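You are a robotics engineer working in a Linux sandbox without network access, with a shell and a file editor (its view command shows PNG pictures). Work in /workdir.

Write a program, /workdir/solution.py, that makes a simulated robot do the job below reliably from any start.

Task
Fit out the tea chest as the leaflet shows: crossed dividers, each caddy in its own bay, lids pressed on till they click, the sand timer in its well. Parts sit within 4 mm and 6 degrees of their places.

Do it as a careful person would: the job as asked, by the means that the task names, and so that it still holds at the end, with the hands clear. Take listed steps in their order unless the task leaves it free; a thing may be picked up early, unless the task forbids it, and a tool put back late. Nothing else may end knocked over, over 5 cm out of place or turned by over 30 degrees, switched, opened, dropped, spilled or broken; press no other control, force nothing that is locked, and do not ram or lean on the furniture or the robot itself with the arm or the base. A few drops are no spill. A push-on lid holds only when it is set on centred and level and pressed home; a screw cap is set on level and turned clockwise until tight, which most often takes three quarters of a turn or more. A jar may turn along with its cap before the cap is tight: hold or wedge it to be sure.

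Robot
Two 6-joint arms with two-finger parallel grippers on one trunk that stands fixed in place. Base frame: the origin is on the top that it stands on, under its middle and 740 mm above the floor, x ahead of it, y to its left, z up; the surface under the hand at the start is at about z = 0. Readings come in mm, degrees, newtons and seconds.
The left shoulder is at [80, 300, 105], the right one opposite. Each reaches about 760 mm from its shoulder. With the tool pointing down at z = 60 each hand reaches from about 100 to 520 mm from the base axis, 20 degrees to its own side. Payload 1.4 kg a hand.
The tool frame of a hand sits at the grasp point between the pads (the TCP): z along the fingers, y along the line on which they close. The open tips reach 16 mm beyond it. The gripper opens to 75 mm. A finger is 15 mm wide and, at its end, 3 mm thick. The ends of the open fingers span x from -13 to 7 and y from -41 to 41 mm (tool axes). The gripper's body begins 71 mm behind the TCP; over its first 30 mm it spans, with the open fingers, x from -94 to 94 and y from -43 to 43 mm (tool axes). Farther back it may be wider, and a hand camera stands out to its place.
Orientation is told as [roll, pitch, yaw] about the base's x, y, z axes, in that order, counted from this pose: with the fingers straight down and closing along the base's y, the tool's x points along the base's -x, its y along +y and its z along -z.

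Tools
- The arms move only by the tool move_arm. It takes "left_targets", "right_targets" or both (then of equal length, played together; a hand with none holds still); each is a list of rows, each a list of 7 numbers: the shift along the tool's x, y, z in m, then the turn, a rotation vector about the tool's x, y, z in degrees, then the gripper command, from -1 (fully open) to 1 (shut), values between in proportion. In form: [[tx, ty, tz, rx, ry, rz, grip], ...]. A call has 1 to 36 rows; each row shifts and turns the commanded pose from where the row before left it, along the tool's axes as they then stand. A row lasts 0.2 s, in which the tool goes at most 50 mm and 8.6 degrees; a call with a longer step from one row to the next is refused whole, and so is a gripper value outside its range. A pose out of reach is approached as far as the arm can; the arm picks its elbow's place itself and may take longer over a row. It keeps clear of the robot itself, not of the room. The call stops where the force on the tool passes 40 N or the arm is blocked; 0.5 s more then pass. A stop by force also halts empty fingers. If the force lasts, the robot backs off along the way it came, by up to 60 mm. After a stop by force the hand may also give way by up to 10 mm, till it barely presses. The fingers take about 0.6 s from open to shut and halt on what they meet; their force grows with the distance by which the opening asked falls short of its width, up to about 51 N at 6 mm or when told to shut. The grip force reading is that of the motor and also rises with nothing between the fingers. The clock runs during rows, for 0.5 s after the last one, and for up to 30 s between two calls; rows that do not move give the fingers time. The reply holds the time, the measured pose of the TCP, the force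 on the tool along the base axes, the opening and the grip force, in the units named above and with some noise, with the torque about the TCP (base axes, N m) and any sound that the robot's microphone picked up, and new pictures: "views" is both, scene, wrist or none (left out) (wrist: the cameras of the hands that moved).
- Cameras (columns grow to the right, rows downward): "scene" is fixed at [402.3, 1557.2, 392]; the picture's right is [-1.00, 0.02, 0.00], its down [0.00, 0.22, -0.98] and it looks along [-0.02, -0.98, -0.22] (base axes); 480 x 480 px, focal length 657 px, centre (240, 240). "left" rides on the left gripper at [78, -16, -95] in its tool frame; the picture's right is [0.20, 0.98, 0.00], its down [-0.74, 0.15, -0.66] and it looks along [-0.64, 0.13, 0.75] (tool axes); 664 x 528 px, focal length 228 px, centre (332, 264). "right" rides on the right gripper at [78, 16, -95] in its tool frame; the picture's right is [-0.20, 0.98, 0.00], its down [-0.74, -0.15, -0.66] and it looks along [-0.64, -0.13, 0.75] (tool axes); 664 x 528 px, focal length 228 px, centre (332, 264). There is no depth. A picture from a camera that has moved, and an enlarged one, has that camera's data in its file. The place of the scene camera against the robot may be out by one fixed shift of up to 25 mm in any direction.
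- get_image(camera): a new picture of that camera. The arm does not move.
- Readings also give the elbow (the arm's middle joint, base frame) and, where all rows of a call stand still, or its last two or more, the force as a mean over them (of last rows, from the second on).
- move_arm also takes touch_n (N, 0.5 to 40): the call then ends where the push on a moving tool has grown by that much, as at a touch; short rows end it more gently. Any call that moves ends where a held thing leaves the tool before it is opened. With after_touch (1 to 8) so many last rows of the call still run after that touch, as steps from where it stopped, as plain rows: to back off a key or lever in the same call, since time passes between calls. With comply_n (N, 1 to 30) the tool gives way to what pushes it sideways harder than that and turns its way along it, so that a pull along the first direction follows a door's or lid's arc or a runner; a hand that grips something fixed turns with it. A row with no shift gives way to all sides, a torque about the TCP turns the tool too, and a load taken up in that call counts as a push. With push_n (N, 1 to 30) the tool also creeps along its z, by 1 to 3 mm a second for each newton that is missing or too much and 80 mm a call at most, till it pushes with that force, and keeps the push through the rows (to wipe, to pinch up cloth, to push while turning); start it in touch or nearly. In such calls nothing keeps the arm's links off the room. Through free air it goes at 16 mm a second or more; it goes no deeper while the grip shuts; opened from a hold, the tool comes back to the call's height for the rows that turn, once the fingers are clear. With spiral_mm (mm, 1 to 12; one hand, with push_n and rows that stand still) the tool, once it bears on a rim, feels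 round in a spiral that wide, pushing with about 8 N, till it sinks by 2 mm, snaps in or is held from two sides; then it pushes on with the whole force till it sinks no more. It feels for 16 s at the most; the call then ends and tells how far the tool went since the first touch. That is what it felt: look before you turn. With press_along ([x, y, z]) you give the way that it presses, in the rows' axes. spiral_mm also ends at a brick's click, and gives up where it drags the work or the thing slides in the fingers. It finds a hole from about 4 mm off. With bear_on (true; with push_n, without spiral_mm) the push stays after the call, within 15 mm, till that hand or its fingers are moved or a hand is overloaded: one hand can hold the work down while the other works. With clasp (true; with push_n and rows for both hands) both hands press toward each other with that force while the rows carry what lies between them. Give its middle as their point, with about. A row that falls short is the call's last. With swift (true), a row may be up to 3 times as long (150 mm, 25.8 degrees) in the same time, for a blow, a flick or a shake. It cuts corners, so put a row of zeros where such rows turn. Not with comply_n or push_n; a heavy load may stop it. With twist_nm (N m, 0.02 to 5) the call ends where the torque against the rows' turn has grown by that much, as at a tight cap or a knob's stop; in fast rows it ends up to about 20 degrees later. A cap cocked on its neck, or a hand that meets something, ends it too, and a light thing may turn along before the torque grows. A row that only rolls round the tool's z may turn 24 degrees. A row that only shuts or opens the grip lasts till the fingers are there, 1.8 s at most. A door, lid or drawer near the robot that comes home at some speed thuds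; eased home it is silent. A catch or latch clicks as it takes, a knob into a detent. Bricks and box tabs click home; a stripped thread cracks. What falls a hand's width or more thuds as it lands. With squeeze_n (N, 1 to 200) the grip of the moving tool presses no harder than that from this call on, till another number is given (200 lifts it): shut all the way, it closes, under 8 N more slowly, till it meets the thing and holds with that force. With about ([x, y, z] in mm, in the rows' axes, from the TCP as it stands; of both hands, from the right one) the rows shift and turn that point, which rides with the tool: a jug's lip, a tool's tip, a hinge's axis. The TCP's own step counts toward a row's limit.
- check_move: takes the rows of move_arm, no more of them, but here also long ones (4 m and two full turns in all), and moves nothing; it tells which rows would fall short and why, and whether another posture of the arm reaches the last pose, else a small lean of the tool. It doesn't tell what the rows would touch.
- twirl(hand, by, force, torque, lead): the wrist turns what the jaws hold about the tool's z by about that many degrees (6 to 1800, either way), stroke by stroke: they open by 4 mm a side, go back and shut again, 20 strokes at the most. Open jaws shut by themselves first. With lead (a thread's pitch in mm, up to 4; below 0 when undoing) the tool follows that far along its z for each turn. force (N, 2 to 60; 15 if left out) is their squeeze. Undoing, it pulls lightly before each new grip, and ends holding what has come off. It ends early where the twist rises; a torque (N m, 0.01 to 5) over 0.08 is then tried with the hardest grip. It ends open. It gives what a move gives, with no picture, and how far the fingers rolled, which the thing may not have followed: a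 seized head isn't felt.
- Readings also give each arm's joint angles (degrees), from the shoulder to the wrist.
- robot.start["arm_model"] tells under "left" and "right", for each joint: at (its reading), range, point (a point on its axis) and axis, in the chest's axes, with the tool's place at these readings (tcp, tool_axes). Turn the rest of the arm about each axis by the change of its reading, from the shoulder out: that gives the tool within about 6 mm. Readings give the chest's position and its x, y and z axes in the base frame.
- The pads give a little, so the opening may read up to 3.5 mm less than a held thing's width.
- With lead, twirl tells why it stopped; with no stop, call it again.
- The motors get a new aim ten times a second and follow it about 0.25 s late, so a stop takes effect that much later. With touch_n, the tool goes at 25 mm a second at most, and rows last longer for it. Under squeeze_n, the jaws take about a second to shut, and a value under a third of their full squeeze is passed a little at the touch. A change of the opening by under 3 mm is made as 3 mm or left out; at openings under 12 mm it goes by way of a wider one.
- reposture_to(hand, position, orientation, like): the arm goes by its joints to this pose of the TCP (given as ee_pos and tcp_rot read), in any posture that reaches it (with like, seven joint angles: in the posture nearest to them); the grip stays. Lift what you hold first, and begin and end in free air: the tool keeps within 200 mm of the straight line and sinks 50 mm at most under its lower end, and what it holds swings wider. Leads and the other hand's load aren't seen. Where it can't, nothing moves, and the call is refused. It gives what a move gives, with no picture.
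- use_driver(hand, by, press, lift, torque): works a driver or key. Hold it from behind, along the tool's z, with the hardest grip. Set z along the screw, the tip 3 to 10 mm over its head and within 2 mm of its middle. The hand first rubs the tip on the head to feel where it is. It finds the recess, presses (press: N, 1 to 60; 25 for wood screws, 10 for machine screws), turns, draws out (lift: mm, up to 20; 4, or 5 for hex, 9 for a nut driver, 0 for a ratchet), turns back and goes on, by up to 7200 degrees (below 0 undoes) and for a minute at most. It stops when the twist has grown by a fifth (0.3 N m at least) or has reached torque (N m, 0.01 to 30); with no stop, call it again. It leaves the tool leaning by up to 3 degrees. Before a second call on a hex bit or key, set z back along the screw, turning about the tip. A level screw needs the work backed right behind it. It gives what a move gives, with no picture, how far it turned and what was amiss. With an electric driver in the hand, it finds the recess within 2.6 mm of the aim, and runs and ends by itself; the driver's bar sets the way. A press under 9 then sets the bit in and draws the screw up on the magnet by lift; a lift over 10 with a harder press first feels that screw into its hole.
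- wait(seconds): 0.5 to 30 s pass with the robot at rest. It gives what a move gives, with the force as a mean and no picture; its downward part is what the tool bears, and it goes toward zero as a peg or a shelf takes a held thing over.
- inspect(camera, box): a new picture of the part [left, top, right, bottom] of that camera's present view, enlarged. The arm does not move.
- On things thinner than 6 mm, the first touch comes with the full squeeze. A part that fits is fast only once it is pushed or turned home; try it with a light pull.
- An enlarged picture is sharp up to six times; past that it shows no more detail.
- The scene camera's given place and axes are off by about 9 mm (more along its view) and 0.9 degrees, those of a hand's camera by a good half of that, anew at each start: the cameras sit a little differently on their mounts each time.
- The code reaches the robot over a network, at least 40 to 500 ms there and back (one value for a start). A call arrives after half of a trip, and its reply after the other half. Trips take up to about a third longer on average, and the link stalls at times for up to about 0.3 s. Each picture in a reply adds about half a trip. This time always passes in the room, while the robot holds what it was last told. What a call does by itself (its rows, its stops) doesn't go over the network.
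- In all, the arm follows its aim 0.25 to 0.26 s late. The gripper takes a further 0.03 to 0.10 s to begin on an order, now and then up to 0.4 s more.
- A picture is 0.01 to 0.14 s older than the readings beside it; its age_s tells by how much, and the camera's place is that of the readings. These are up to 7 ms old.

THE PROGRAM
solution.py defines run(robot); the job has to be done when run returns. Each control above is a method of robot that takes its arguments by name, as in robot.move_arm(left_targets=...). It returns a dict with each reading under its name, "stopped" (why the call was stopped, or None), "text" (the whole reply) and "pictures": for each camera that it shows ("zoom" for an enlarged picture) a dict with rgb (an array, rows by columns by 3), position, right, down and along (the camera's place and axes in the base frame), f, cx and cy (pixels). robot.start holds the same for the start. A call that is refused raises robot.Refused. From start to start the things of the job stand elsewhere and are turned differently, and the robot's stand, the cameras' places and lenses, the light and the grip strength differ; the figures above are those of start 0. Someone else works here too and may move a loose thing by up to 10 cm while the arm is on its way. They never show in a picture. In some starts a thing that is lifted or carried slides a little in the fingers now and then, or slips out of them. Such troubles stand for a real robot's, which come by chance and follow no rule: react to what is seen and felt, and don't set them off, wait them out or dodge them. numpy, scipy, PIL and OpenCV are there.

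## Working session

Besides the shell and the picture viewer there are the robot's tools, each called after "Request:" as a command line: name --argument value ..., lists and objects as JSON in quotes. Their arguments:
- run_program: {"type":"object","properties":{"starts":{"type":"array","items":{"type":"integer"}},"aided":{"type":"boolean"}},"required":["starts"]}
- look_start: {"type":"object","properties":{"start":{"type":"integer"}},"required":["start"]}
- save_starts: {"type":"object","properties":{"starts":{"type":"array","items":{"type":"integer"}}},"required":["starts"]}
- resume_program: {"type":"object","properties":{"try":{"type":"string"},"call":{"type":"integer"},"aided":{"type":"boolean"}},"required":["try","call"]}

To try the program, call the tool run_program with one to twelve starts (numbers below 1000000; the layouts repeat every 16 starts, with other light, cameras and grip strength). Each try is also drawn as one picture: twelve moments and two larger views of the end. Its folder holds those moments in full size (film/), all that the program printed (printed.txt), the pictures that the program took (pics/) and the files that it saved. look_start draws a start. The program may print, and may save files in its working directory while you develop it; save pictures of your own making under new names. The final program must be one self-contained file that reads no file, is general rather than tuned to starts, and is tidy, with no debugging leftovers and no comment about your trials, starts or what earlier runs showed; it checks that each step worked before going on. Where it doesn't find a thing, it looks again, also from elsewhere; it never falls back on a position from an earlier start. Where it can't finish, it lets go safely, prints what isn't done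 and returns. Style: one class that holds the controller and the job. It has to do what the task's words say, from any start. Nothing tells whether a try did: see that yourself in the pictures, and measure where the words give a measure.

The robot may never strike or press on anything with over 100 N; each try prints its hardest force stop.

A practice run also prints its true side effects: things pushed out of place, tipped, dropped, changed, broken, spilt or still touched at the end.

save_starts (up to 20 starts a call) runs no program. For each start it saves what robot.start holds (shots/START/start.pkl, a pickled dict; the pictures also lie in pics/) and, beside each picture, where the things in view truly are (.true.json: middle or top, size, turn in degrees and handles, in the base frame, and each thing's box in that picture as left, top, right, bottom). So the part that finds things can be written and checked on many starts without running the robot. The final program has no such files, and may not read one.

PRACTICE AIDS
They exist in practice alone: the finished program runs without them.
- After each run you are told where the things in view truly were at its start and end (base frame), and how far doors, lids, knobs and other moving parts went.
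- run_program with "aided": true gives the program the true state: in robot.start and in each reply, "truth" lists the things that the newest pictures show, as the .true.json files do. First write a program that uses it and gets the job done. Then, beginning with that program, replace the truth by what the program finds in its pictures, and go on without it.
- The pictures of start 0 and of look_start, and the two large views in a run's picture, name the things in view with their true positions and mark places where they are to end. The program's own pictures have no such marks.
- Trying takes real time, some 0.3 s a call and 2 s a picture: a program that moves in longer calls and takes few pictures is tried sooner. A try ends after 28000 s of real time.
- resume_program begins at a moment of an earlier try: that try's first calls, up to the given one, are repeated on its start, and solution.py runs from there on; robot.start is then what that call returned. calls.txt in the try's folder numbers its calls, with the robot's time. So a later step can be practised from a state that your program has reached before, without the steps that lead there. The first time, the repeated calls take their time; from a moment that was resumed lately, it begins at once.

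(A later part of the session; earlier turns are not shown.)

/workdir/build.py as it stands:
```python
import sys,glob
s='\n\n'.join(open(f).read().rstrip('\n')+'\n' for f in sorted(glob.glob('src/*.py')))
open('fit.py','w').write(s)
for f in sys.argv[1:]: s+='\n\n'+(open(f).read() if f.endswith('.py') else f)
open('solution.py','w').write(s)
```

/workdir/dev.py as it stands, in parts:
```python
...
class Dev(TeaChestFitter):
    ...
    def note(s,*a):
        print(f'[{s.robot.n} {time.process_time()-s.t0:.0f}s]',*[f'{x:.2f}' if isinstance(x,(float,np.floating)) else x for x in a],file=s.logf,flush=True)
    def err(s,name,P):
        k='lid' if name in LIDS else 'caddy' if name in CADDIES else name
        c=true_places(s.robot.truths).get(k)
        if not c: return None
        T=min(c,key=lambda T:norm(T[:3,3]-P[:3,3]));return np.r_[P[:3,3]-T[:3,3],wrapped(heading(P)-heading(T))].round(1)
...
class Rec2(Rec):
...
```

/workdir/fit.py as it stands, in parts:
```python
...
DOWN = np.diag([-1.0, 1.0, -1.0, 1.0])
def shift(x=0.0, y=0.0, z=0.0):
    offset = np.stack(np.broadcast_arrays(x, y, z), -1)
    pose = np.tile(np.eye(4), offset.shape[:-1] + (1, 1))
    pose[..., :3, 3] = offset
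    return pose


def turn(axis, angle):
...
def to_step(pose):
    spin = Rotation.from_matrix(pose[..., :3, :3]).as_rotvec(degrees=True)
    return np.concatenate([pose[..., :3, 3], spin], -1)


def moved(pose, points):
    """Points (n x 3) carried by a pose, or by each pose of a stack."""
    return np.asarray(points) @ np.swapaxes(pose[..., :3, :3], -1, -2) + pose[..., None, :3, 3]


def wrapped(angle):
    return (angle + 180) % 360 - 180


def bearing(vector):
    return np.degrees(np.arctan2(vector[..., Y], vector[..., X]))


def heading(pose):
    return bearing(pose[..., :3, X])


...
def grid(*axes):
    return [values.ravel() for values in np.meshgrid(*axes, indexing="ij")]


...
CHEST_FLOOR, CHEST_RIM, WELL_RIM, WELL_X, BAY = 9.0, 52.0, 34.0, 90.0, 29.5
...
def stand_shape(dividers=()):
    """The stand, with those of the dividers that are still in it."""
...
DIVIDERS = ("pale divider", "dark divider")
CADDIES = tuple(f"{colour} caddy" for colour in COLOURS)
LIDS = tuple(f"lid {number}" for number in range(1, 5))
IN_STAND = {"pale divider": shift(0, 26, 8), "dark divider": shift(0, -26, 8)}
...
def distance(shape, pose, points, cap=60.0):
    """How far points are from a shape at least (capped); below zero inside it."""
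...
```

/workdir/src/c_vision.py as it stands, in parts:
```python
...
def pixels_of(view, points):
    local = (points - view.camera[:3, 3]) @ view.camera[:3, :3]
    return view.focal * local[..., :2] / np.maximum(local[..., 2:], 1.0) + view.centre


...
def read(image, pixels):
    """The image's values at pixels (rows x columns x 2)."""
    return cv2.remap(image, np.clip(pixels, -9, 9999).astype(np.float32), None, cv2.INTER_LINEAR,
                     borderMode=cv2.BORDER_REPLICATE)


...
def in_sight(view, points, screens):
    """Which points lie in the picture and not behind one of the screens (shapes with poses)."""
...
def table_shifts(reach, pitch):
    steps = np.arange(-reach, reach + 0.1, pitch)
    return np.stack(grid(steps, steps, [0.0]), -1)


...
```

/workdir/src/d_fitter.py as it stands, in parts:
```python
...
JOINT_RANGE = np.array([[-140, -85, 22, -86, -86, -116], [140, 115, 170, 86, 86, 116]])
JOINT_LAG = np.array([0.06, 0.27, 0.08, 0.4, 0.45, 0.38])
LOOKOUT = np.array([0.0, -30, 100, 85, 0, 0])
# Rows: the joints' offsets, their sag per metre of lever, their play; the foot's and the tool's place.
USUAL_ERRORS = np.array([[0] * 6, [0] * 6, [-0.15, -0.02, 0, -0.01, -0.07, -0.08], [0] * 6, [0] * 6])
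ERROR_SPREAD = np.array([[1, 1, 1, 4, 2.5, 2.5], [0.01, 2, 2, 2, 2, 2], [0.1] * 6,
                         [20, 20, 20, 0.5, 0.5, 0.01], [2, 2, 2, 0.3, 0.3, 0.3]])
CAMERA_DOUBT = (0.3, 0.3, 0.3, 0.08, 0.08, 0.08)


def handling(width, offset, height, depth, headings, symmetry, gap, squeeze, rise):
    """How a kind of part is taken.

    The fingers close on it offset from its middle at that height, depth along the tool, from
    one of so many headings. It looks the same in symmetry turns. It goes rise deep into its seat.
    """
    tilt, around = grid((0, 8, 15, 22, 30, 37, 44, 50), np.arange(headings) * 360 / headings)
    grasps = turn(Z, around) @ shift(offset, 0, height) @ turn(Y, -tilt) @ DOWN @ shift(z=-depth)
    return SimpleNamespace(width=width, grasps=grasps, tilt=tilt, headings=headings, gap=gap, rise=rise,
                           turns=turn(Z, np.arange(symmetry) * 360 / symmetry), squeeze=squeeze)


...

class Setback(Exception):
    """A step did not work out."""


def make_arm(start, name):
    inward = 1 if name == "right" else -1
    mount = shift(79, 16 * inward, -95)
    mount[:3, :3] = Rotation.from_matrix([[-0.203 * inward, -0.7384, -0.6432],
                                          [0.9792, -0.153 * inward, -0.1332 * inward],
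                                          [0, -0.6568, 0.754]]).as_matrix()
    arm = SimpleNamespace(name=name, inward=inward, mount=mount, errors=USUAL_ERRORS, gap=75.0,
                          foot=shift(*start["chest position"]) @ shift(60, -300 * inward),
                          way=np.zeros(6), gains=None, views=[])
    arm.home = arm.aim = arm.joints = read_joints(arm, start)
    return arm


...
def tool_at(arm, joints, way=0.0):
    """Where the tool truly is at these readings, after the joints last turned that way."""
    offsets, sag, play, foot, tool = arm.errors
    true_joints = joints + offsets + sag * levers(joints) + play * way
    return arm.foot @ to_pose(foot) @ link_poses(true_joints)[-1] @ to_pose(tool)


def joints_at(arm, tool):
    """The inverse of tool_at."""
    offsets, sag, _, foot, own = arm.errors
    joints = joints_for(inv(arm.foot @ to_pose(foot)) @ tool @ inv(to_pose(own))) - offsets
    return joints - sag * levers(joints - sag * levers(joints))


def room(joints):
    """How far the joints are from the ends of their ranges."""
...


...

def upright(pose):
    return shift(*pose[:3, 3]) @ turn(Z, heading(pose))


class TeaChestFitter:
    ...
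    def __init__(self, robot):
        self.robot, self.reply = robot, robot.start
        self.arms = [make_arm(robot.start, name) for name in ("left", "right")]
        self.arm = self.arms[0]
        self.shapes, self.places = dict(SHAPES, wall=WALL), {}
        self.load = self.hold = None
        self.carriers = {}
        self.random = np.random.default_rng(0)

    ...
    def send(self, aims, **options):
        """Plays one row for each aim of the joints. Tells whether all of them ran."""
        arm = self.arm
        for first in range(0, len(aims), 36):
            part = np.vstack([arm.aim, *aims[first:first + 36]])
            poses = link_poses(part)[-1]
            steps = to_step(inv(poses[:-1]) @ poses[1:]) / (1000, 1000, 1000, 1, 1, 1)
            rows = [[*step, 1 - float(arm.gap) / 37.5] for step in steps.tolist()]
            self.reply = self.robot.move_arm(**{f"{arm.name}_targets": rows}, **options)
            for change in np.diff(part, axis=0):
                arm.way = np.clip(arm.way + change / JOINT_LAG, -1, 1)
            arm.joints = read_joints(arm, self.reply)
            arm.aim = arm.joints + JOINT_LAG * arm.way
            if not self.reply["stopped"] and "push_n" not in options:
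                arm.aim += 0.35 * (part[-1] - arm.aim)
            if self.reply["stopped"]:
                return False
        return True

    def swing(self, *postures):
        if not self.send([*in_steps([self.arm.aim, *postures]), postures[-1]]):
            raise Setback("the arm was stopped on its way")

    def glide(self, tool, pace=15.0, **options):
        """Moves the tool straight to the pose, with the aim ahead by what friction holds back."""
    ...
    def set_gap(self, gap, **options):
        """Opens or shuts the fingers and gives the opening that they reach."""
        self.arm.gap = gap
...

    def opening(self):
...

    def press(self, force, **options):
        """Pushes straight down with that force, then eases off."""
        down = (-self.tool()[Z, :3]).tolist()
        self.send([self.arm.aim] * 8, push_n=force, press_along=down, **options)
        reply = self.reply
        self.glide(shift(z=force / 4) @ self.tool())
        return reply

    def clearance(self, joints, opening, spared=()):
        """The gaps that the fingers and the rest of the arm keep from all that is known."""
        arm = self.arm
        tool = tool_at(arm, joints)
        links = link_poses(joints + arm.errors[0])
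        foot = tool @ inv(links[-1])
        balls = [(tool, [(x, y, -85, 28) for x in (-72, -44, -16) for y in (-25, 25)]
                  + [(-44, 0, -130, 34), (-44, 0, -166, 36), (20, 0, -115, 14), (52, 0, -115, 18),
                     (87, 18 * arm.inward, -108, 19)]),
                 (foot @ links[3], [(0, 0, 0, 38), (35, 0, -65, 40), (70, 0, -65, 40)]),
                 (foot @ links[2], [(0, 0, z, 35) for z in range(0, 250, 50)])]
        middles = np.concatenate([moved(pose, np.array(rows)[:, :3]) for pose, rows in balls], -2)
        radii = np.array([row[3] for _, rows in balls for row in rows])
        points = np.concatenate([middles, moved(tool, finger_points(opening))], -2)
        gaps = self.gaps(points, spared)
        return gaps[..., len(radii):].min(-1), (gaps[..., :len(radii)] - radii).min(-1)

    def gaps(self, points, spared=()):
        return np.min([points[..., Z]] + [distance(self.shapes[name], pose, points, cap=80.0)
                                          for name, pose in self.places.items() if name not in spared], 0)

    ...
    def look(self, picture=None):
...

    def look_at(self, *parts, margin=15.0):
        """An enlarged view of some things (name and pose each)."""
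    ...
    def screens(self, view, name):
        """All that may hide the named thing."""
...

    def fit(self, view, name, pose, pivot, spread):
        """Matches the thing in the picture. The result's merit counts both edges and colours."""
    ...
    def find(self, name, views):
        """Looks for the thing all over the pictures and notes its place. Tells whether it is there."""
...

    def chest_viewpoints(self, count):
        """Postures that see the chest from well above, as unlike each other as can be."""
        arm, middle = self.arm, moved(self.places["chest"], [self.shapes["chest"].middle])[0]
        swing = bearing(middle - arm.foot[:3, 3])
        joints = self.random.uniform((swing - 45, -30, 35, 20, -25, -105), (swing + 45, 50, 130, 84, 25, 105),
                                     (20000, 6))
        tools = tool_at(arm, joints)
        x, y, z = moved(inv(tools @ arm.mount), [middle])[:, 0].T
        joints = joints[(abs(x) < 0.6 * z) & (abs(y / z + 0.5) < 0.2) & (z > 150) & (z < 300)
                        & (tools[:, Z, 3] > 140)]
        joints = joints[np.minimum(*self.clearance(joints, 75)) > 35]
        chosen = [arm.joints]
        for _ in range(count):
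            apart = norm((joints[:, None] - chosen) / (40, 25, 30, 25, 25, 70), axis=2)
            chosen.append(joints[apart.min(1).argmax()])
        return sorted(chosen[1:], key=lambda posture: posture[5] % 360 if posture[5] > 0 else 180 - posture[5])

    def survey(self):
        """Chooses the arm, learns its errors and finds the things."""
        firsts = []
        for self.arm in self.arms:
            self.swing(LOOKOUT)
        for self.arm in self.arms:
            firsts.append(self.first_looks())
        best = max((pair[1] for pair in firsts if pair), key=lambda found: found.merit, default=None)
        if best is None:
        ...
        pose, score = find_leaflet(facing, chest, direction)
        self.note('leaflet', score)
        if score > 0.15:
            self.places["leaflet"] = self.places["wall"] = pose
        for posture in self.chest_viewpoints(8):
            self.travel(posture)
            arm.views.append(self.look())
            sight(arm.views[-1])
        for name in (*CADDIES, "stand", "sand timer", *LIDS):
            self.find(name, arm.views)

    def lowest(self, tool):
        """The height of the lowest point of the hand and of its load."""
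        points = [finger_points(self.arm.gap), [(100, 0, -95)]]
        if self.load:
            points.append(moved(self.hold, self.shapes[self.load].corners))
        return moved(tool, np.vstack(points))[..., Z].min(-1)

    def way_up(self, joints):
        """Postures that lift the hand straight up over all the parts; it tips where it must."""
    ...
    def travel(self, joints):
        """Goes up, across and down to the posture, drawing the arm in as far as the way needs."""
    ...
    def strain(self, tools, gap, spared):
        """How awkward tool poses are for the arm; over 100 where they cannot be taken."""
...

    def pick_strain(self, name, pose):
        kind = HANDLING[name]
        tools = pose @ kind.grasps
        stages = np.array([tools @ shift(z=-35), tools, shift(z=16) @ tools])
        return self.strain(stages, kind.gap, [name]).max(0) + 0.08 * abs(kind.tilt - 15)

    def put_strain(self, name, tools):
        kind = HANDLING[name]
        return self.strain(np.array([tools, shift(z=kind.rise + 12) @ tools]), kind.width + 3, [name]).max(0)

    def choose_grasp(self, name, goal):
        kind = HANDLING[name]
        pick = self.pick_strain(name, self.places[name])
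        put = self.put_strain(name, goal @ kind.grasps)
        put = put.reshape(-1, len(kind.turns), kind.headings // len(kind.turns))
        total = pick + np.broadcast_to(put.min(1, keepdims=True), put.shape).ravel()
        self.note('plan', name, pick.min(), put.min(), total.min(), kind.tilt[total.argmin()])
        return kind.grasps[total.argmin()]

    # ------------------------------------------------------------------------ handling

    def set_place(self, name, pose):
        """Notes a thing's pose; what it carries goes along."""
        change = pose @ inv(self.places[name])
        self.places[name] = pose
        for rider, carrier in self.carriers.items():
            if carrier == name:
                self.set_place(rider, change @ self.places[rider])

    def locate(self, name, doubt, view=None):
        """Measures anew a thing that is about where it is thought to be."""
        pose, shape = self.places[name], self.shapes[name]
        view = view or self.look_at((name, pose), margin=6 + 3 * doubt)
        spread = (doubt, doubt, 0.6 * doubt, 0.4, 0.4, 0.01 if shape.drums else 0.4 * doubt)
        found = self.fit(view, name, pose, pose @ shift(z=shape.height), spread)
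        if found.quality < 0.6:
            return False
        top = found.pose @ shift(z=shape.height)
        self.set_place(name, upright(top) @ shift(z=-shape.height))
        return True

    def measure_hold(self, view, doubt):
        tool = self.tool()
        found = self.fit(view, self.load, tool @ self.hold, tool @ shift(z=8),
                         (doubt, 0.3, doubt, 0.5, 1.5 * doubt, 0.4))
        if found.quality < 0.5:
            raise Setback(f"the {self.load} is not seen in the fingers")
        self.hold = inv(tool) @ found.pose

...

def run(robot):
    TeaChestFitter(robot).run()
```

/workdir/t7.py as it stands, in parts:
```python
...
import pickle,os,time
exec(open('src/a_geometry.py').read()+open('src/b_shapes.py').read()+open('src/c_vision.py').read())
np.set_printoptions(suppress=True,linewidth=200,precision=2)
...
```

```bash
cd /workdir; python - <<'E'
s=open('src/c_vision.py').read()
s+='''

def label_votes(view, pose, screens):
    """For each degree round a caddy: from 1 where its white label shows to -1 where its paint does."""
    points = moved(pose @ turn(Z, np.arange(360)), [(25.4, 0, z) for z in (61.5, 48, 67.5, 42)])
    rays = view.camera[:3, 3] - points[:, 0]
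    facing = np.cos(np.radians(bearing(rays) - heading(pose) - np.arange(360)))
    clear = in_sight(view, points.reshape(-1, 3), screens).reshape(360, -1).all(1)
    white = read(view.rgb, pixels_of(view, points)).min(2) + 5
    contrast = np.log(white[:, :2] / white[:, 2:]).min(1)
    return np.clip(contrast / 0.15 - 1.6, -1, 1) * np.clip(4 * facing - 1, 0, 1) * clear
'''
open('src/c_vision.py','w').write(s)

s=open('src/d_fitter.py').read()
a=s.index('def handling(');b=s.index('class Setback')
s=s[:a]+'''def handling(width, point, depth, headings, symmetry, slants=(), **facts):
    """How a kind of part is taken: at which of its points, how deep along the fingers and from
    how many sides. Slants are further pairs of the hand's tilt and roll that reach farther."""
    slants = np.array([(tilt, 0) for tilt in (0, 8, 15, 22, 30, 37, 44, 50)] + list(slants))
    index, around = grid(range(len(slants)), np.arange(headings) * 360 / headings)
    tilt, roll = slants[index].T
    grasps = turn(Z, around) @ shift(*point) @ turn(Y, -tilt) @ turn(Z, roll) @ DOWN @ shift(z=-depth)
    return SimpleNamespace(width=width, point=point, grasps=grasps, tilt=tilt, roll=roll, around=around,
                           headings=headings, turns=turn(Z, np.arange(symmetry) * 360 / symmetry), **facts)


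# gap: the opening on the way to the part; rise: how deep it goes into its seat;
# steepest: the hand's greatest tilt for seating it.
HANDLING = {
    **dict.fromkeys(DIVIDERS, handling(6, (18, 0, 28), 8, 2, 2, gap=32, squeeze=50, rise=43, steepest=50)),
    **dict.fromkeys(CADDIES, handling(50, (0, 0, 66), 8, 24, 1, gap=75, squeeze=30, rise=43, steepest=44)),
    **dict.fromkeys(LIDS, handling(16, (0, 0, 21.5), 10, 24, 24, gap=40, squeeze=40, rise=7, steepest=30,
                                   slants=[(tilt, side * roll) for side in (-1, 1) for tilt, roll in
                                           ((54, 20), (57, 29), (60, 36), (63, 42), (66, 48))])),
    "sand timer": handling(28, (0, 0, 72), 8, 24, 24, gap=55, squeeze=20, rise=25, steepest=37,
                           slants=[(56, 0), (62, 0)]),
}
SEATS = {  # in the leaflet's order: what carries each part, and where
    **{name: ("chest", shift(z=CHEST_FLOOR) @ turn(Z, yaw)) for name, yaw in zip(DIVIDERS, (0, 90))},
    **{name: ("chest", shift(x * BAY, y * BAY, CHEST_FLOOR))
       for name, (x, y) in zip(CADDIES, ((-1, 1), (1, 1), (-1, -1), (1, -1)))},
    **{name: (caddy, shift(z=67)) for name, caddy in zip(LIDS, CADDIES)},
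    "sand timer": ("chest", shift(WELL_X, 0, CHEST_FLOOR)),
}


'''+s[b:]
s=s.replace("        self.carriers = {}\n","        self.carriers, self.done = {}, set()\n        self.clicked = False\n")
s=s.replace("""            for change in np.diff(part, axis=0):
""","""            self.clicked |= any(word in str(self.reply.get("heard")) for word in ("snap", "click"))
            for change in np.diff(part, axis=0):
""")
a=s.index('    def press(self');b=s.index('    def clearance(')
s=s[:a]+'''    def push(self, force, tools):
        """Bears straight down with that force while the tool goes through the poses."""
        arm, tool = self.arm, self.tool()
        aims = arm.aim + joints_at(arm, np.array(tools)) - joints_at(arm, tool)
        self.send(aims, push_n=force, press_along=(-tool[Z, :3]).tolist())

    def lift(self, height):
        self.glide(shift(z=height) @ self.tool(), pace=7)

'''+s[b:]
a=s.index('    def chest_viewpoints(');b=s.index('    def survey(')
s=s[:a]+'''    def high_postures(self, swings, count):
        """Random postures in which the hand is well above the things and clear of all."""
        joints = self.random.uniform((min(swings), -35, 35, 20, -25, -105), (max(swings), 50, 130, 84, 25, 105),
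                                     (count, 6))
        joints = joints[self.lowest(tool_at(self.arm, joints)) > 125]
        return joints[np.minimum(*self.clearance(joints, 75)) > 35]

    def chest_viewpoints(self, count):
        """Postures that see the chest, as unlike each other as can be."""
        arm, middle = self.arm, moved(self.places["chest"], [self.shapes["chest"].middle])[0]
        joints = self.high_postures(bearing(middle - arm.foot[:3, 3]) + np.array([-40, 40]), 6000)
        x, y, z = moved(inv(tool_at(arm, joints) @ arm.mount), [middle])[:, 0].T
        joints = joints[(abs(x) < 0.6 * z) & (abs(y / z + 0.5) < 0.2) & (z > 150) & (z < 300)]
        chosen = [arm.joints]
        for _ in range(min(count, len(joints))):
            apart = norm((joints[:, None] - chosen) / (40, 25, 30, 25, 25, 70), axis=2)
            chosen.append(joints[apart.min(1).argmax()])
        return sorted(chosen[1:], key=lambda posture: posture[5])

    def hunt(self, names, views, near=None):
        """Looks at ever new parts of the table till all the named things are found."""
        arm = self.arm
        cells = table_shifts(780, 30) + (*arm.foot[:2, 3], 10)
        cells = cells[(cells[:, X] > -120) & (norm(cells - arm.foot[:3, 3], axis=1) < 790) & (self.gaps(cells) > 5)]
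        odds = np.exp(-norm(cells - self.places["chest"][:3, 3], axis=1) / 150)
        if near is not None:
            odds += 20 * np.exp(-norm(cells[:, :2] - near[:2], axis=1) / 60)
        postures, counted = None, 0
        for _ in range(18):
            for name in names:
                if name not in self.places and views:
                    self.find(name, views)
            if all(name in self.places for name in names):
                return
            for view in views[counted:]:
                seen = in_sight(view, cells, self.screens(view, None))
                odds *= 1 - overlooked(view.camera, cells) * np.where(seen, 0.95, 0.2)
            counted = len(views)
            postures = self.high_postures((-70 * arm.inward, 115 * arm.inward), 2000)
            gains = overlooked(tool_at(arm, postures) @ arm.mount, cells) @ odds
            self.travel(postures[gains.argmax()])
            views = [*views, self.look()]
        raise Setback("not found: " + ", ".join(name for name in names if name not in self.places))

'''+s[b:]
s=s.replace('''def upright(pose):''','''def overlooked(cameras, points):
    """How well a hand camera sees points from above, from 0 to 1, if nothing is in between."""
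    x, y, z = np.moveaxis(moved(inv(cameras), points), -1, 0)
    aside = norm(points[:, :2] - cameras[..., None, :2, 3], axis=-1) / cameras[..., None, Z, 3]
    return ((abs(x) < 1.1 * z) & (y > -0.95 * z) & (y < -0.2 * z)) * np.clip(2 - aside, 0, 1)


def upright(pose):''')
s=s.replace('''        for name in (*CADDIES, "stand", "sand timer", *LIDS):
            self.find(name, arm.views)
''','''        self.hunt((*CADDIES, "stand", "sand timer", *LIDS), arm.views)
        self.shapes["stand"] = stand_shape()
        for name in DIVIDERS:
            self.places[name], self.carriers[name] = self.places["stand"] @ IN_STAND[name], "stand"
        self.table = ConvexHull([pose[:2, 3] for pose in (arm.foot, *self.places.values())]).equations
''')
a=s.index('    def pick_strain(');b=s.index('    # ------------------------------------------------------------------------ handling')
s=s[:a]+'''    def pick_strain(self, name, pose):
        kind = HANDLING[name]
        tools = pose @ kind.grasps
        stages = np.array([tools @ shift(z=-35), tools, shift(z=16) @ tools])
        return self.strain(stages, kind.gap, [name]).max(0) + 0.08 * abs(kind.tilt - 15) + 0.2 * abs(kind.roll)

    def put_strain(self, name, tools):
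        kind = HANDLING[name]
        return self.strain(np.array([tools, shift(z=kind.rise + 16) @ tools]), kind.width + 3, [name]).max(0)

    def seat_strain(self, name):
        """The strain of seating the part, for each of its grasps."""
        kind, (base, seat) = HANDLING[name], SEATS[name]
        costs = self.put_strain(name, self.places[base] @ seat @ kind.grasps) + 100 * (kind.tilt > kind.steepest)
        costs = costs.reshape(-1, len(kind.turns), kind.headings // len(kind.turns))
        return np.broadcast_to(costs.min(1, keepdims=True), costs.shape).ravel()

    def resting_place(self):
        """A free place on the table for the load, from which it can be taken again and seated."""
        name, foot = self.load, self.arm.foot[:3, 3] * (1, 1, 0)
        kind, (base, seat) = HANDLING[name], SEATS[name]
        spots = table_shifts(640, 20) + foot
        spots = spots[(spots[:, :2] @ self.table[:, :2].T + self.table[:, 2] < 0).all(1)]
        free = self.gaps(spots + (0, 0, 10), table=False)
        costs = (0.4 * (80 - free) + 0.015 * norm(spots - self.tool()[:3, 3], axis=1)
                 + 0.03 * abs(norm(spots - foot, axis=1) - 380))
        order = np.argsort(costs + 1000 * (free < 45))
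        poses = shift(*spots[order].T)[:, None] @ turn(Z, np.arange(0, 360, 15))
        order = order[(room(joints_at(self.arm, poses @ inv(self.hold))) > 5).any(1)][:60:3]
        poses = shift(*spots[order].T)[:, None] @ turn(Z, np.arange(0, 360, 15))
        goal = self.places[base] @ seat
        twist = heading(poses) - bearing(poses[..., :3, 3] - foot) - heading(goal) + bearing(goal[:3, 3] - foot)
        costs = (costs[order, None] + self.put_strain(name, poses @ inv(self.hold))
                 + 0.04 * abs(wrapped(twist * len(kind.turns))) / len(kind.turns)).ravel()
        seating = self.seat_strain(name)
        poses = poses.reshape(-1, 4, 4)
        best = min(np.argsort(costs)[:20], key=lambda index: 2 * costs[index] + min(
            50, (self.pick_strain(name, poses[index]) + seating).min()))
        self.note('rest', poses[best][:2, 3], costs[best])
        return poses[best]

'''+s[b:]
a=s.index('    def measure_hold(');b=s.index('def run(robot)')
s=s[:a]+'''    def confirm(self, name, doubt, view=None):
        if not self.locate(name, doubt, view) and not self.locate(name, 2 * doubt + 2):
            raise Missing(name)

    def check_grip(self):
        if abs(self.opening() - HANDLING[self.load].width - 0.5) > 4.5:
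            raise Missing(self.load)

    def measure_hold(self, doubt, view=None):
        """Measures how the load sits in the fingers."""
        self.check_grip()
        tool, name = self.tool(), self.load
        for doubt in (doubt, 5):
            view = view or self.look_at((name, tool @ self.hold))
            found = self.fit(view, name, tool @ self.hold, tool @ shift(z=8),
                             (doubt, 0.3 * doubt, doubt, 0.5 * doubt, 2 * doubt, 0.4 * doubt))
            if found.quality > 0.65:
                self.hold = inv(tool) @ found.pose
                return
            view = None
        raise Setback(f"the {name} is not seen in the fingers")

    def visit(self, name, grasp):
        """Looks at the part from above the way to that grasp."""
        self.travel(self.way_up(joints_at(self.arm, self.places[name] @ grasp @ shift(z=-35)))[-1])
        self.confirm(self.carriers.get(name, name), 4)

    def read_label(self, name):
        """Turns a caddy's pose so that its label is at the front. Tells whether that is certain."""
        kind, votes, sides = HANDLING[name], np.zeros(360), []
        costs = self.pick_strain(name, self.places[name]) + 0.2 * abs(kind.tilt - 37)
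        for _ in range(4):
            index = np.argmin(costs - 0.3 * np.min([np.minimum(abs(wrapped(kind.around - side)), 100)
                                                    for side in sides] or [0], axis=0))
            sides.append(kind.around[index])
            self.visit(name, kind.grasps[index])
            view = self.look_at((name, self.places[name]))
            self.confirm(name, 1.5, view)
            votes += label_votes(view, self.places[name], self.screens(view, name))
            scores = ndimage.uniform_filter1d(votes, LABEL_SPAN, mode="wrap") * LABEL_SPAN
            likely = wrapped(np.flatnonzero(scores > scores.max() - 2) - scores.argmax())
            self.note('label', scores.max(), np.ptp(likely), self.err(name, self.places[name] @ turn(Z, scores.argmax() + likely.mean() + 90)))
            if np.ptp(likely) < 10:
                break
        self.places[name] = self.places[name] @ turn(Z, scores.argmax() + likely.mean() + 90)
        return np.ptp(likely) < 10

    def pick(self, name, grasp):
        kind = HANDLING[name]
        self.arm.gap = kind.gap
        self.travel(joints_at(self.arm, self.places[name] @ grasp @ shift(z=-35)))
        self.confirm(self.carriers.get(name, name), 2.5)
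        self.glide(self.places[name] @ grasp @ shift(z=-28))
        self.confirm(name, 1.5)
        self.glide(self.places[name] @ grasp @ shift(z=-3), pace=5, touch_n=6)
        self.confirm(name, 1)
        self.glide(self.places[name] @ grasp, pace=5, touch_n=6)
        miss = to_step(inv(self.places[name] @ grasp) @ self.tool())
        if norm(miss[:3]) > 5:
            raise Setback(f"the fingers do not get round the {name}")
        self.set_gap(0, squeeze_n=kind.squeeze)
        self.note('closed', self.opening(), miss)
        self.load, self.hold = name, inv(self.tool()) @ self.places.pop(name)
        self.hold[Y, 3] -= moved(self.hold, [kind.point])[0, Y]
        self.check_grip()
        self.lift(16 + (kind.rise if self.carriers.pop(name, None) == SEATS[name][0] else 0))
        self.measure_hold(1.5)

    def release(self):
        """Opens the fingers just enough and draws them back."""
        name, self.load = self.load, None
        self.places[name] = upright(self.tool() @ self.hold)
        self.set_gap(min(75, self.opening() + (6 if name in CADDIES else 14)))
        self.glide(shift(z=15) @ self.tool() @ shift(z=-20), pace=7)

    def set_down(self):
        """Stands the load on a free part of the table."""
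        pose = self.resting_place()
        self.travel(joints_at(self.arm, shift(z=15) @ pose @ inv(self.hold)))
        self.measure_hold(1.5)
        self.glide(shift(z=8) @ pose @ inv(self.hold))
        self.glide(shift(z=-12) @ pose @ inv(self.hold), pace=2.5, touch_n=4)
        self.release()

    def insert(self):
        """Lowers the load into its seat, feeling for it in small circles."""
        name = self.load
        kind, (base, seat) = HANDLING[name], SEATS[name]
        seats = seat @ kind.turns
        seat = seats[self.put_strain(name, self.places[base] @ seats @ inv(self.hold)).argmin()]

        def above(height, aside=np.eye(4)):
            return self.places[base] @ seat @ shift(z=height) @ aside @ inv(self.hold)

        def height():
            self.check_grip()
            return (inv(self.places[base] @ seat) @ self.tool() @ self.hold)[Z, 3]

        def wiggle(force, radius):
            angle = 1.3 * np.arange(8) + self.random.uniform(0, 6.3)
            radii = radius * np.array([0, 0, 1, 1, 1, 1, 1, 0])
            self.push(force, above(height(), shift(radii * np.cos(angle), radii * np.sin(angle))
                                   @ turn(Z, 0.8 * radii * np.sin(0.6 * angle))))
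            self.note('  wiggle', force, to_step(inv(self.places[base] @ seat) @ self.tool() @ self.hold))

        self.travel(joints_at(self.arm, above(kind.rise + 16)))
        self.confirm(base, 3)
        for _ in range(5):
            self.measure_hold(1.5)
            self.glide(above(kind.rise + 8))
            view = self.look_at((name, self.tool() @ self.hold), (name, self.places[base] @ seat), margin=22)
            self.measure_hold(0.8, view)
            self.confirm(base, 1.2, view)
            self.glide(above(kind.rise + 4.5))
            self.glide(above(kind.rise + 2))
            for radius in (0.6, 0.7, 0.8, 1.0, 1.3):
                wiggle(2.5, radius)
                if height() < max(kind.rise - 7, 4):
                    self.glide(above(-3), pace=3, touch_n=5)
                    for force in (3, 5, 7):
                        if height() > 3:
                            wiggle(force, 0.6)
                    break
            self.note('down', to_step(inv(self.places[base] @ seat) @ self.tool() @ self.hold))
            if height() < 4.5 and (name not in LIDS or self.press_home()):
                return
            self.lift(kind.rise + 16 - height())
        raise Setback(f"the {name} does not go in")

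    def press_home(self):
        """Presses the held lid on, ever harder, till it clicks."""
        for force in (12, 20, 26, 30):
            self.push(force, [self.tool()] * 7)
            if self.clicked:
                break
        self.note('pressed', force, self.clicked)
        self.lift(force / 4)
        return self.clicked

    def sits(self, name):
        """Whether the part is seen to be in its seat."""
        base, seat = SEATS[name]
        view = self.look_at((name, self.places[name]), (base, self.places[base]))
        self.confirm(base, 2, view)
        self.confirm(name, 2, view)
        misses = to_step(inv(self.places[base] @ seat @ HANDLING[name].turns) @ self.places[name])
        miss = misses[abs(misses[:, 5]).argmin()]
        self.note('sits', name, miss)
        return norm(miss[:2]) < 7 and abs(miss[Z]) < 3 and (len(misses) > 2 or abs(miss[5]) < 4)

    def carry(self, name):
        """Takes the part to its seat or, where one grasp cannot do that, to a handier place."""
        kind, place = HANDLING[name], self.places[name]
        if len(kind.turns) > 2:
            self.places[name] = shift(*place[:3, 3]) @ turn(Z, bearing(place[:3, 3] - self.arm.foot[:3, 3]))
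        self.arm.gap = 75
        known = True
        if name in CADDIES:
            known = self.read_label(name)
        else:
            self.visit(name, kind.grasps[self.pick_strain(name, self.places[name]).argmin()])
        picking = self.pick_strain(name, self.places[name])
        both = picking + self.seat_strain(name)
        direct = known and both.min() < 100
        index = (both if direct else picking).argmin()
        self.note('plan', name, direct, picking.min(), both.min(), kind.tilt[index], kind.roll[index])
        if picking.min() >= 100:
            raise Setback(f"the {name} is out of reach")
        self.pick(name, kind.grasps[index])
        self.clicked = False
        if not direct:
            self.set_down()
            return
        self.insert()
        self.release()
        self.carriers[name] = SEATS[name][0]
        if self.sits(name):
            self.done.add(name)

    def recover(self, trouble):
        self.note('TROUBLE', repr(trouble))
        near = self.tool()[:3, 3]
        if isinstance(trouble, Missing):
            if trouble.name == self.load:
                self.load = None
                self.set_gap(75)
            else:
                near = self.places.pop(trouble.name)[:3, 3]
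            self.carriers.pop(trouble.name, None)
            self.hunt([trouble.name], [], near)
        else:
            raise trouble

    def run(self):
        self.survey()
        for name in SEATS:
            for _ in range(6):
                if name not in self.done:
                    try:
                        self.carry(name)
                    except Setback as trouble:
                        self.recover(trouble)
        self.travel(LOOKOUT)


'''+s[b:]
s=s.replace('''    def gaps(self, points, spared=()):
        return np.min([points[..., Z]] + [distance(self.shapes[name], pose, points, cap=80.0)
                                          for name, pose in self.places.items() if name not in spared], 0)''','''    def gaps(self, points, spared=(), table=True):
        gaps = [distance(self.shapes[name], pose, points, cap=80.0)
                for name, pose in self.places.items() if name not in spared]
        return np.min(gaps + [points[..., Z]] * table, axis=0)''')
s=s.replace('''def make_arm(''','''class Missing(Setback):
    """A thing is not where it was thought to be."""

    def __init__(self, name):
        super().__init__(f"the {name} is not where it was")
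        self.name = name


def make_arm(''')
s=s.replace('''            raise Setback("the arm was stopped on its way")''','''            if self.load:
                self.set_gap(0)
                self.check_grip()
            raise Setback("the arm was stopped on its way")''')
s=s.replace("CAMERA_DOUBT =","LABEL_SPAN = 119\nCAMERA_DOUBT =")
s=s.replace("USUAL_ERRORS = np.array([[0] * 6, [0] * 6, [-0.15, -0.02, 0, -0.01, -0.07, -0.08]","USUAL_ERRORS = np.array([[0] * 6, [0] * 6, [-0.1, -0.04, -0.02, -0.02, -0.07, -0.04]")
s=s.replace("[0.06, 0.27, 0.08, 0.4, 0.45, 0.38]","[0.05, 0.25, 0.1, 0.45, 0.4, 0.35]")
open('src/d_fitter.py','w').write(s)
s=open('dev.py').read()
s=s[:s.index('def run(robot)')]+'''def run(robot):
    import traceback
    d=Dev(Rec2(robot))
    try: d.run()
    except Exception as e: d.note('CRASH',traceback.format_exc()[-700:])
    d.note('END',len(d.done))
'''
open('dev.py','w').write(s)
E
python build.py dev.py
cat > lg <<'E'
#!/bin/bash
for d in runs/$1*; do echo "== $d"; grep -E "${2:-TROUBLE|CRASH|END|REPLY|rest|Error|Setback}" $d/log.txt | grep -v "'snap'" | cut -c1-${3:-170}; done
E
chmod +x lg
```

```text
(no output)
```

Request:
run_program --starts '[2,12,15,8]' --aided true

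```text
start 2: the program ran to its end; ended at 245 s after 138 calls; force stops 0; side effects: none; picture: runs/015_start2/film.png
truly, at the start (base frame, mm): tea chest middle [384.0, 153.0, 26.0], turned 18.0 degrees; pale divider middle [510.0, 378.0, 30.0], turned -70.0 degrees; dark divider middle [461.0, 361.0, 30.0], turned -70.0 degrees; tea caddy middle [146.0, 263.0, 37.0], turned 138.0 degrees; tea caddy middle [276.0, -57.0, 37.0], turned 78.0 degrees; tea caddy middle [214.0, 80.0, 37.0], turned 104.0 degrees; tea caddy middle [103.0, -118.0, 37.0], turned -171.0 degrees; sand timer middle [197.0, 196.0, 39.0], turned -73.0 degrees; caddy lid middle [783.0, 395.0, 14.0], turned 69.0 degrees; caddy lid middle [768.0, 506.0, 14.0], turned 175.0 degrees; caddy lid middle [568.0, 237.0, 14.0], turned -130.0 degrees; caddy lid middle [643.0, 538.0, 14.0], turned 165.0 degrees; divider stand middle [485.0, 370.0, 10.0], turned -160.0 degrees; leaflet middle [548.0, -22.0, 133.0], turned -140.0 degrees
truly, at the end (base frame, mm): tea chest middle [384.0, 153.0, 26.0], turned 18.0 degrees; pale divider middle [362.0, 146.0, 31.0], turned 18.0 degrees; dark divider middle [363.0, 146.0, 31.0], turned -72.0 degrees; tea caddy middle [146.0, 263.0, 37.0], turned 138.0 degrees; tea caddy middle [276.0, -57.0, 37.0], turned 78.0 degrees; tea caddy middle [214.0, 80.0, 37.0], turned 104.0 degrees; tea caddy middle [103.0, -118.0, 37.0], turned -171.0 degrees; sand timer middle [197.0, 196.0, 39.0], turned -73.0 degrees; caddy lid middle [783.0, 395.0, 14.0], turned 69.0 degrees; caddy lid middle [768.0, 506.0, 14.0], turned 175.0 degrees; caddy lid middle [568.0, 237.0, 14.0], turned -130.0 degrees; caddy lid middle [643.0, 538.0, 14.0], turned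 165.0 degrees; divider stand middle [487.0, 370.0, 10.0], turned -160.0 degrees

start 12: the program ran to its end; ended at 311 s after 163 calls; force stops 0; side effects: none; picture: runs/015_start12/film.png
truly, at the start (base frame, mm): tea chest middle [365.0, -134.0, 26.0], turned 87.0 degrees; pale divider middle [236.0, 44.0, 30.0], turned 41.0 degrees; dark divider middle [270.0, 6.0, 30.0], turned 41.0 degrees; tea caddy middle [514.0, -248.0, 37.0], turned -13.0 degrees; tea caddy middle [586.0, -436.0, 37.0], turned -115.0 degrees; tea caddy middle [342.0, -433.0, 37.0], turned 99.0 degrees; tea caddy middle [629.0, -267.0, 37.0], turned 57.0 degrees; sand timer middle [468.0, -360.0, 39.0], turned -147.0 degrees; caddy lid middle [285.0, 145.0, 14.0], turned 140.0 degrees; caddy lid middle [86.0, 102.0, 14.0], turned -69.0 degrees; caddy lid middle [-14.0, 141.0, 14.0], turned -2.0 degrees; caddy lid middle [32.0, -149.0, 14.0], turned 36.0 degrees; divider stand middle [253.0, 25.0, 10.0], turned -49.0 degrees; leaflet middle [638.0, -36.0, 133.0], turned -47.0 degrees
truly, at the end (base frame, mm): tea chest middle [365.0, -135.0, 26.0], turned 87.0 degrees; pale divider middle [364.0, -157.0, 31.0], turned 87.0 degrees; dark divider middle [363.0, -157.0, 31.0], turned -3.0 degrees; tea caddy middle [331.0, -185.0, 46.0], turned 86.0 degrees; tea caddy middle [586.0, -436.0, 37.0], turned -115.0 degrees; tea caddy middle [342.0, -433.0, 37.0], turned 99.0 degrees; tea caddy middle [629.0, -267.0, 37.0], turned 57.0 degrees; sand timer middle [468.0, -360.0, 39.0], turned -147.0 degrees; caddy lid middle [285.0, 145.0, 14.0], turned 140.0 degrees; caddy lid middle [86.0, 102.0, 14.0], turned -69.0 degrees; caddy lid middle [-14.0, 141.0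, 14.0], turned -2.0 degrees; caddy lid middle [32.0, -149.0, 14.0], turned 36.0 degrees; divider stand middle [252.0, 26.0, 10.0], turned -49.0 degrees; leaflet middle [638.0, -36.0, 133.0], turned -47.0 degrees

start 15: the program ran to its end; ended at 528 s after 378 calls; force stops 0; side effects: none; picture: runs/015_start15/film.png
truly, at the start (base frame, mm): tea chest middle [373.0, -133.0, 26.0], turned -45.0 degrees; pale divider middle [166.0, -13.0, 30.0], turned 74.0 degrees; dark divider middle [216.0, -27.0, 30.0], turned 74.0 degrees; tea caddy middle [533.0, -222.0, 37.0], turned -176.0 degrees; tea caddy middle [330.0, -275.0, 37.0], turned 5.0 degrees; tea caddy middle [435.0, -304.0, 37.0], turned -117.0 degrees; tea caddy middle [597.0, -350.0, 37.0], turned 97.0 degrees; sand timer middle [722.0, -389.0, 39.0], turned -122.0 degrees; caddy lid middle [186.0, -203.0, 14.0], turned 31.0 degrees; caddy lid middle [245.0, 107.0, 14.0], turned -83.0 degrees; caddy lid middle [337.0, 61.0, 14.0], turned -168.0 degrees; caddy lid middle [11.0, 123.0, 14.0], turned 51.0 degrees; leaflet middle [558.0, 88.0, 133.0], turned -41.0 degrees; divider stand middle [191.0, -20.0, 10.0], turned -16.0 degrees
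truly, at the end (base frame, mm): tea chest middle [373.0, -133.0, 26.0], turned -45.0 degrees; pale divider middle [358.0, -117.0, 31.0], turned -45.0 degrees; dark divider middle [358.0, -117.0, 31.0], turned 45.0 degrees; tea caddy middle [358.0, -76.0, 46.0], turned -44.0 degrees; tea caddy middle [399.0, -117.0, 46.0], turned -45.0 degrees; tea caddy middle [315.0, -118.0, 46.0], turned -45.0 degrees; tea caddy middle [357.0, -158.0, 46.0], turned -46.0 degrees; sand timer middle [422.0, -181.0, 48.0], turned -96.0 degrees; caddy lid middle [358.0, -76.0, 90.0], turned -4.0 degrees; caddy lid middle [315.0, -118.0, 90.0], turned -104.0 degrees; caddy lid middle [399.0, -117.0, 90.0], turned 169.0 degrees; caddy lid middle [357.0, -158.0, 90.0], turned -47.0 degrees; divider stand middle [191.0, -20.0, 10.0], turned -16.0 degrees; leaflet middle [558.0, 88.0, 133.0], turned -41.0 degrees

start 8: the program ran to its end; ended at 549 s after 333 calls; force stops 0; side effects: none; picture: runs/015_start8/film.png
truly, at the start (base frame, mm): tea chest middle [320.0, 77.0, 26.0], turned 27.0 degrees; pale divider middle [433.0, 306.0, 30.0], turned -54.0 degrees; dark divider middle [391.0, 275.0, 30.0], turned -54.0 degrees; tea caddy middle [93.0, 134.0, 37.0], turned 86.0 degrees; tea caddy middle [140.0, -55.0, 37.0], turned -83.0 degrees; tea caddy middle [204.0, 227.0, 37.0], turned 141.0 degrees; tea caddy middle [137.0, -186.0, 37.0], turned -77.0 degrees; sand timer middle [63.0, -151.0, 39.0], turned 109.0 degrees; caddy lid middle [607.0, 406.0, 14.0], turned 84.0 degrees; caddy lid middle [556.0, 326.0, 14.0], turned 121.0 degrees; caddy lid middle [483.0, 428.0, 14.0], turned -90.0 degrees; caddy lid middle [510.0, 201.0, 14.0], turned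 51.0 degrees; divider stand middle [412.0, 290.0, 10.0], turned -144.0 degrees; leaflet middle [516.0, -45.0, 133.0], turned -134.0 degrees
truly, at the end (base frame, mm): tea chest middle [320.0, 77.0, 26.0], turned 27.0 degrees; pale divider middle [300.0, 67.0, 31.0], turned 27.0 degrees; dark divider middle [299.0, 67.0, 31.0], turned -63.0 degrees; tea caddy middle [260.0, 81.0, 46.0], turned 27.0 degrees; tea caddy middle [311.0, 107.0, 46.0], turned 26.0 degrees; tea caddy middle [285.0, 29.0, 46.0], turned 27.0 degrees; tea caddy middle [339.0, 53.0, 46.0], turned 25.0 degrees; sand timer middle [380.0, 108.0, 48.0], turned 166.0 degrees; caddy lid middle [339.0, 53.0, 90.0], turned 25.0 degrees; caddy lid middle [311.0, 107.0, 90.0], turned 85.0 degrees; caddy lid middle [285.0, 29.0, 90.0], turned -154.0 degrees; caddy lid middle [260.0, 81.0, 90.0], turned 11.0 degrees; divider stand middle [412.0, 290.0, 10.0], turned -144.0 degrees; leaflet middle [516.0, -45.0, 133.0], turned -134.0 degrees
```

```bash
cd /workdir; ./lg 015 "TROUBLE|CRASH|END|REPLY|rest|Error|Setback|plan|label"
```

```text
== runs/015_start12
[45 19s] plan pale divider True 0.35 1.38 15 0
[70 20s] plan dark divider True 0.23 1.00 8 0
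[96 20s] label 31.47 4 [ 2.3 -0.5  0.1  1. ]
[96 21s] plan red caddy True 0.05 1.28 15 0
[124 22s] label 100.73 2 [ 6.2 -1.5  5.4  0. ]
[124 22s] plan green caddy True 1.09 6.63 30 0
[127 22s] TROUBLE Missing('the green caddy is not where it was')
[164 28s] CRASH ^
    raise Setback("not found: " + ", ".join(name for name in names if name not in self.places))
<run_path>.Setback: not found: green caddy
[164 28s] END 3
== runs/015_start15
[41 16s] plan pale divider True 0.02 1.22 15 0
[66 17s] plan dark divider True 0.19 0.83 8 0
[93 18s] label 21.14 3 [ 2.   2.4 -1.8 -0.5]
[93 18s] plan red caddy True 0.13 1.72 15 0
[119 19s] label 17.45 3 [ 1.1 -0.4  0.   0.5]
[119 19s] plan green caddy True 0.03 1.23 15 0
[145 20s] label 95.62 2 [ 1.8  0.4 -0.8 -0. ]
[145 20s] plan blue caddy True 0.03 0.62 15 0
[171 21s] label 0.00 124 [  2.    1.8  -1.2 -11. ]
[174 21s] label 6.30 4 [ 5.7 -5.8  2.2 -3. ]
[174 21s] plan yellow caddy False 1.37 1007.36 30 0
[184 22s] rest [ 440.  -320.1] 8.53
[193 22s] label 0.00 124 [ 2.  -0.6 -0.9 52.3]
[196 23s] label -0.00 19 [-0.4 -1.  -1.1 -0.2]
[199 23s] label 86.37 3 [ 0.4  0.3 -1.2  0.8]
[199 23s] plan yellow caddy True 0.09 1.72 15 0
[224 24s] plan lid 1 True 0.74 0.85 15 0
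[251 25s] plan lid 2 True 0.04 0.05 15 0
[278 26s] plan lid 3 True 0.03 0.15 15 0
[304 27s] plan lid 4 True 1.06 1.10 15 0
[331 28s] TROUBLE Missing('the sand timer is not where it was')
[337 29s] plan sand timer False 2.83 103.25 50 0
[347 30s] rest [ 440.  -320.1] 4.89
[355 30s] plan sand timer True 0.03 0.13 15 0
[379 31s] END 11
== runs/015_start2
[60 23s] plan pale divider True 3.87 4.75 22 0
[84 23s] plan dark divider True 1.20 2.54 8 0
[123 24s] label 0.00 174 [ 1.1  1.5 -0.8 -7. ]
[126 25s] label 11.90 83 [ 0.6  0.3  0.2 38.5]
[129 25s] label 11.90 83 [-0.3  1.   0.9 38.5]
[132 25s] label 11.90 83 [ 1.3  1.  -0.5 38.5]
[132 25s] plan red caddy False 2.27 5.27 0 0
[137 25s] REPLY None {'left hand out of reach, approached as far as the arm can': "row 1 (row 1: the arm would meet the robot's body; short by 4.0 mm and 0.0 degrees)"}
[139 25s] REPLY None {'left hand out of reach, approached as far as the arm can': "row 3 (row 3: the arm would meet the robot's body; short by 5.0 mm and 0.0 degrees)"}
[139 25s] TROUBLE Setback('the fingers do not get round the red caddy')
[139 25s] CRASH Traceback (most recent call last):
    raise Setback(f"the fingers do not get round the {name}")
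<run_path>.Setback: the fingers do not get round the red caddy
[139 25s] END 2
== runs/015_start8
[41 16s] plan pale divider True 0.87 1.99 15 0
[67 16s] plan dark divider True 0.79 1.37 8 0
[93 17s] label 0.00 123 [ -0.3  -2.5   0.6 -15.5]
[96 17s] label 57.55 3 [-1.3 -2.7  0.3 -0.5]
[96 17s] plan red caddy True 0.59 1.50 15 0
[122 18s] label 44.30 2 [ 0.9 -3.9 -0.4  1. ]
[122 18s] plan green caddy True 0.06 1.13 15 0
[148 19s] label 70.05 2 [-1.2 -1.8  0.1  0. ]
[148 19s] plan blue caddy True 0.89 1.49 15 0
[173 20s] label 23.95 2 [ 1.4 -4.4 -0.3  1. ]
[173 20s] plan yellow caddy True 2.05 5.55 37 0
[197 21s] plan lid 1 True 0.02 0.05 15 0
[200 21s] TROUBLE Missing('the lid 1 is not where it was')
[204 22s] plan lid 1 True 0.59 0.62 22 0
[231 23s] plan lid 2 True 0.02 0.13 15 0
[257 24s] plan lid 3 True 0.02 0.08 15 0
[283 25s] plan lid 4 True 1.22 1.37 30 0
[310 26s] plan sand timer True 1.08 1.10 22 0
[334 26s] END 11
```

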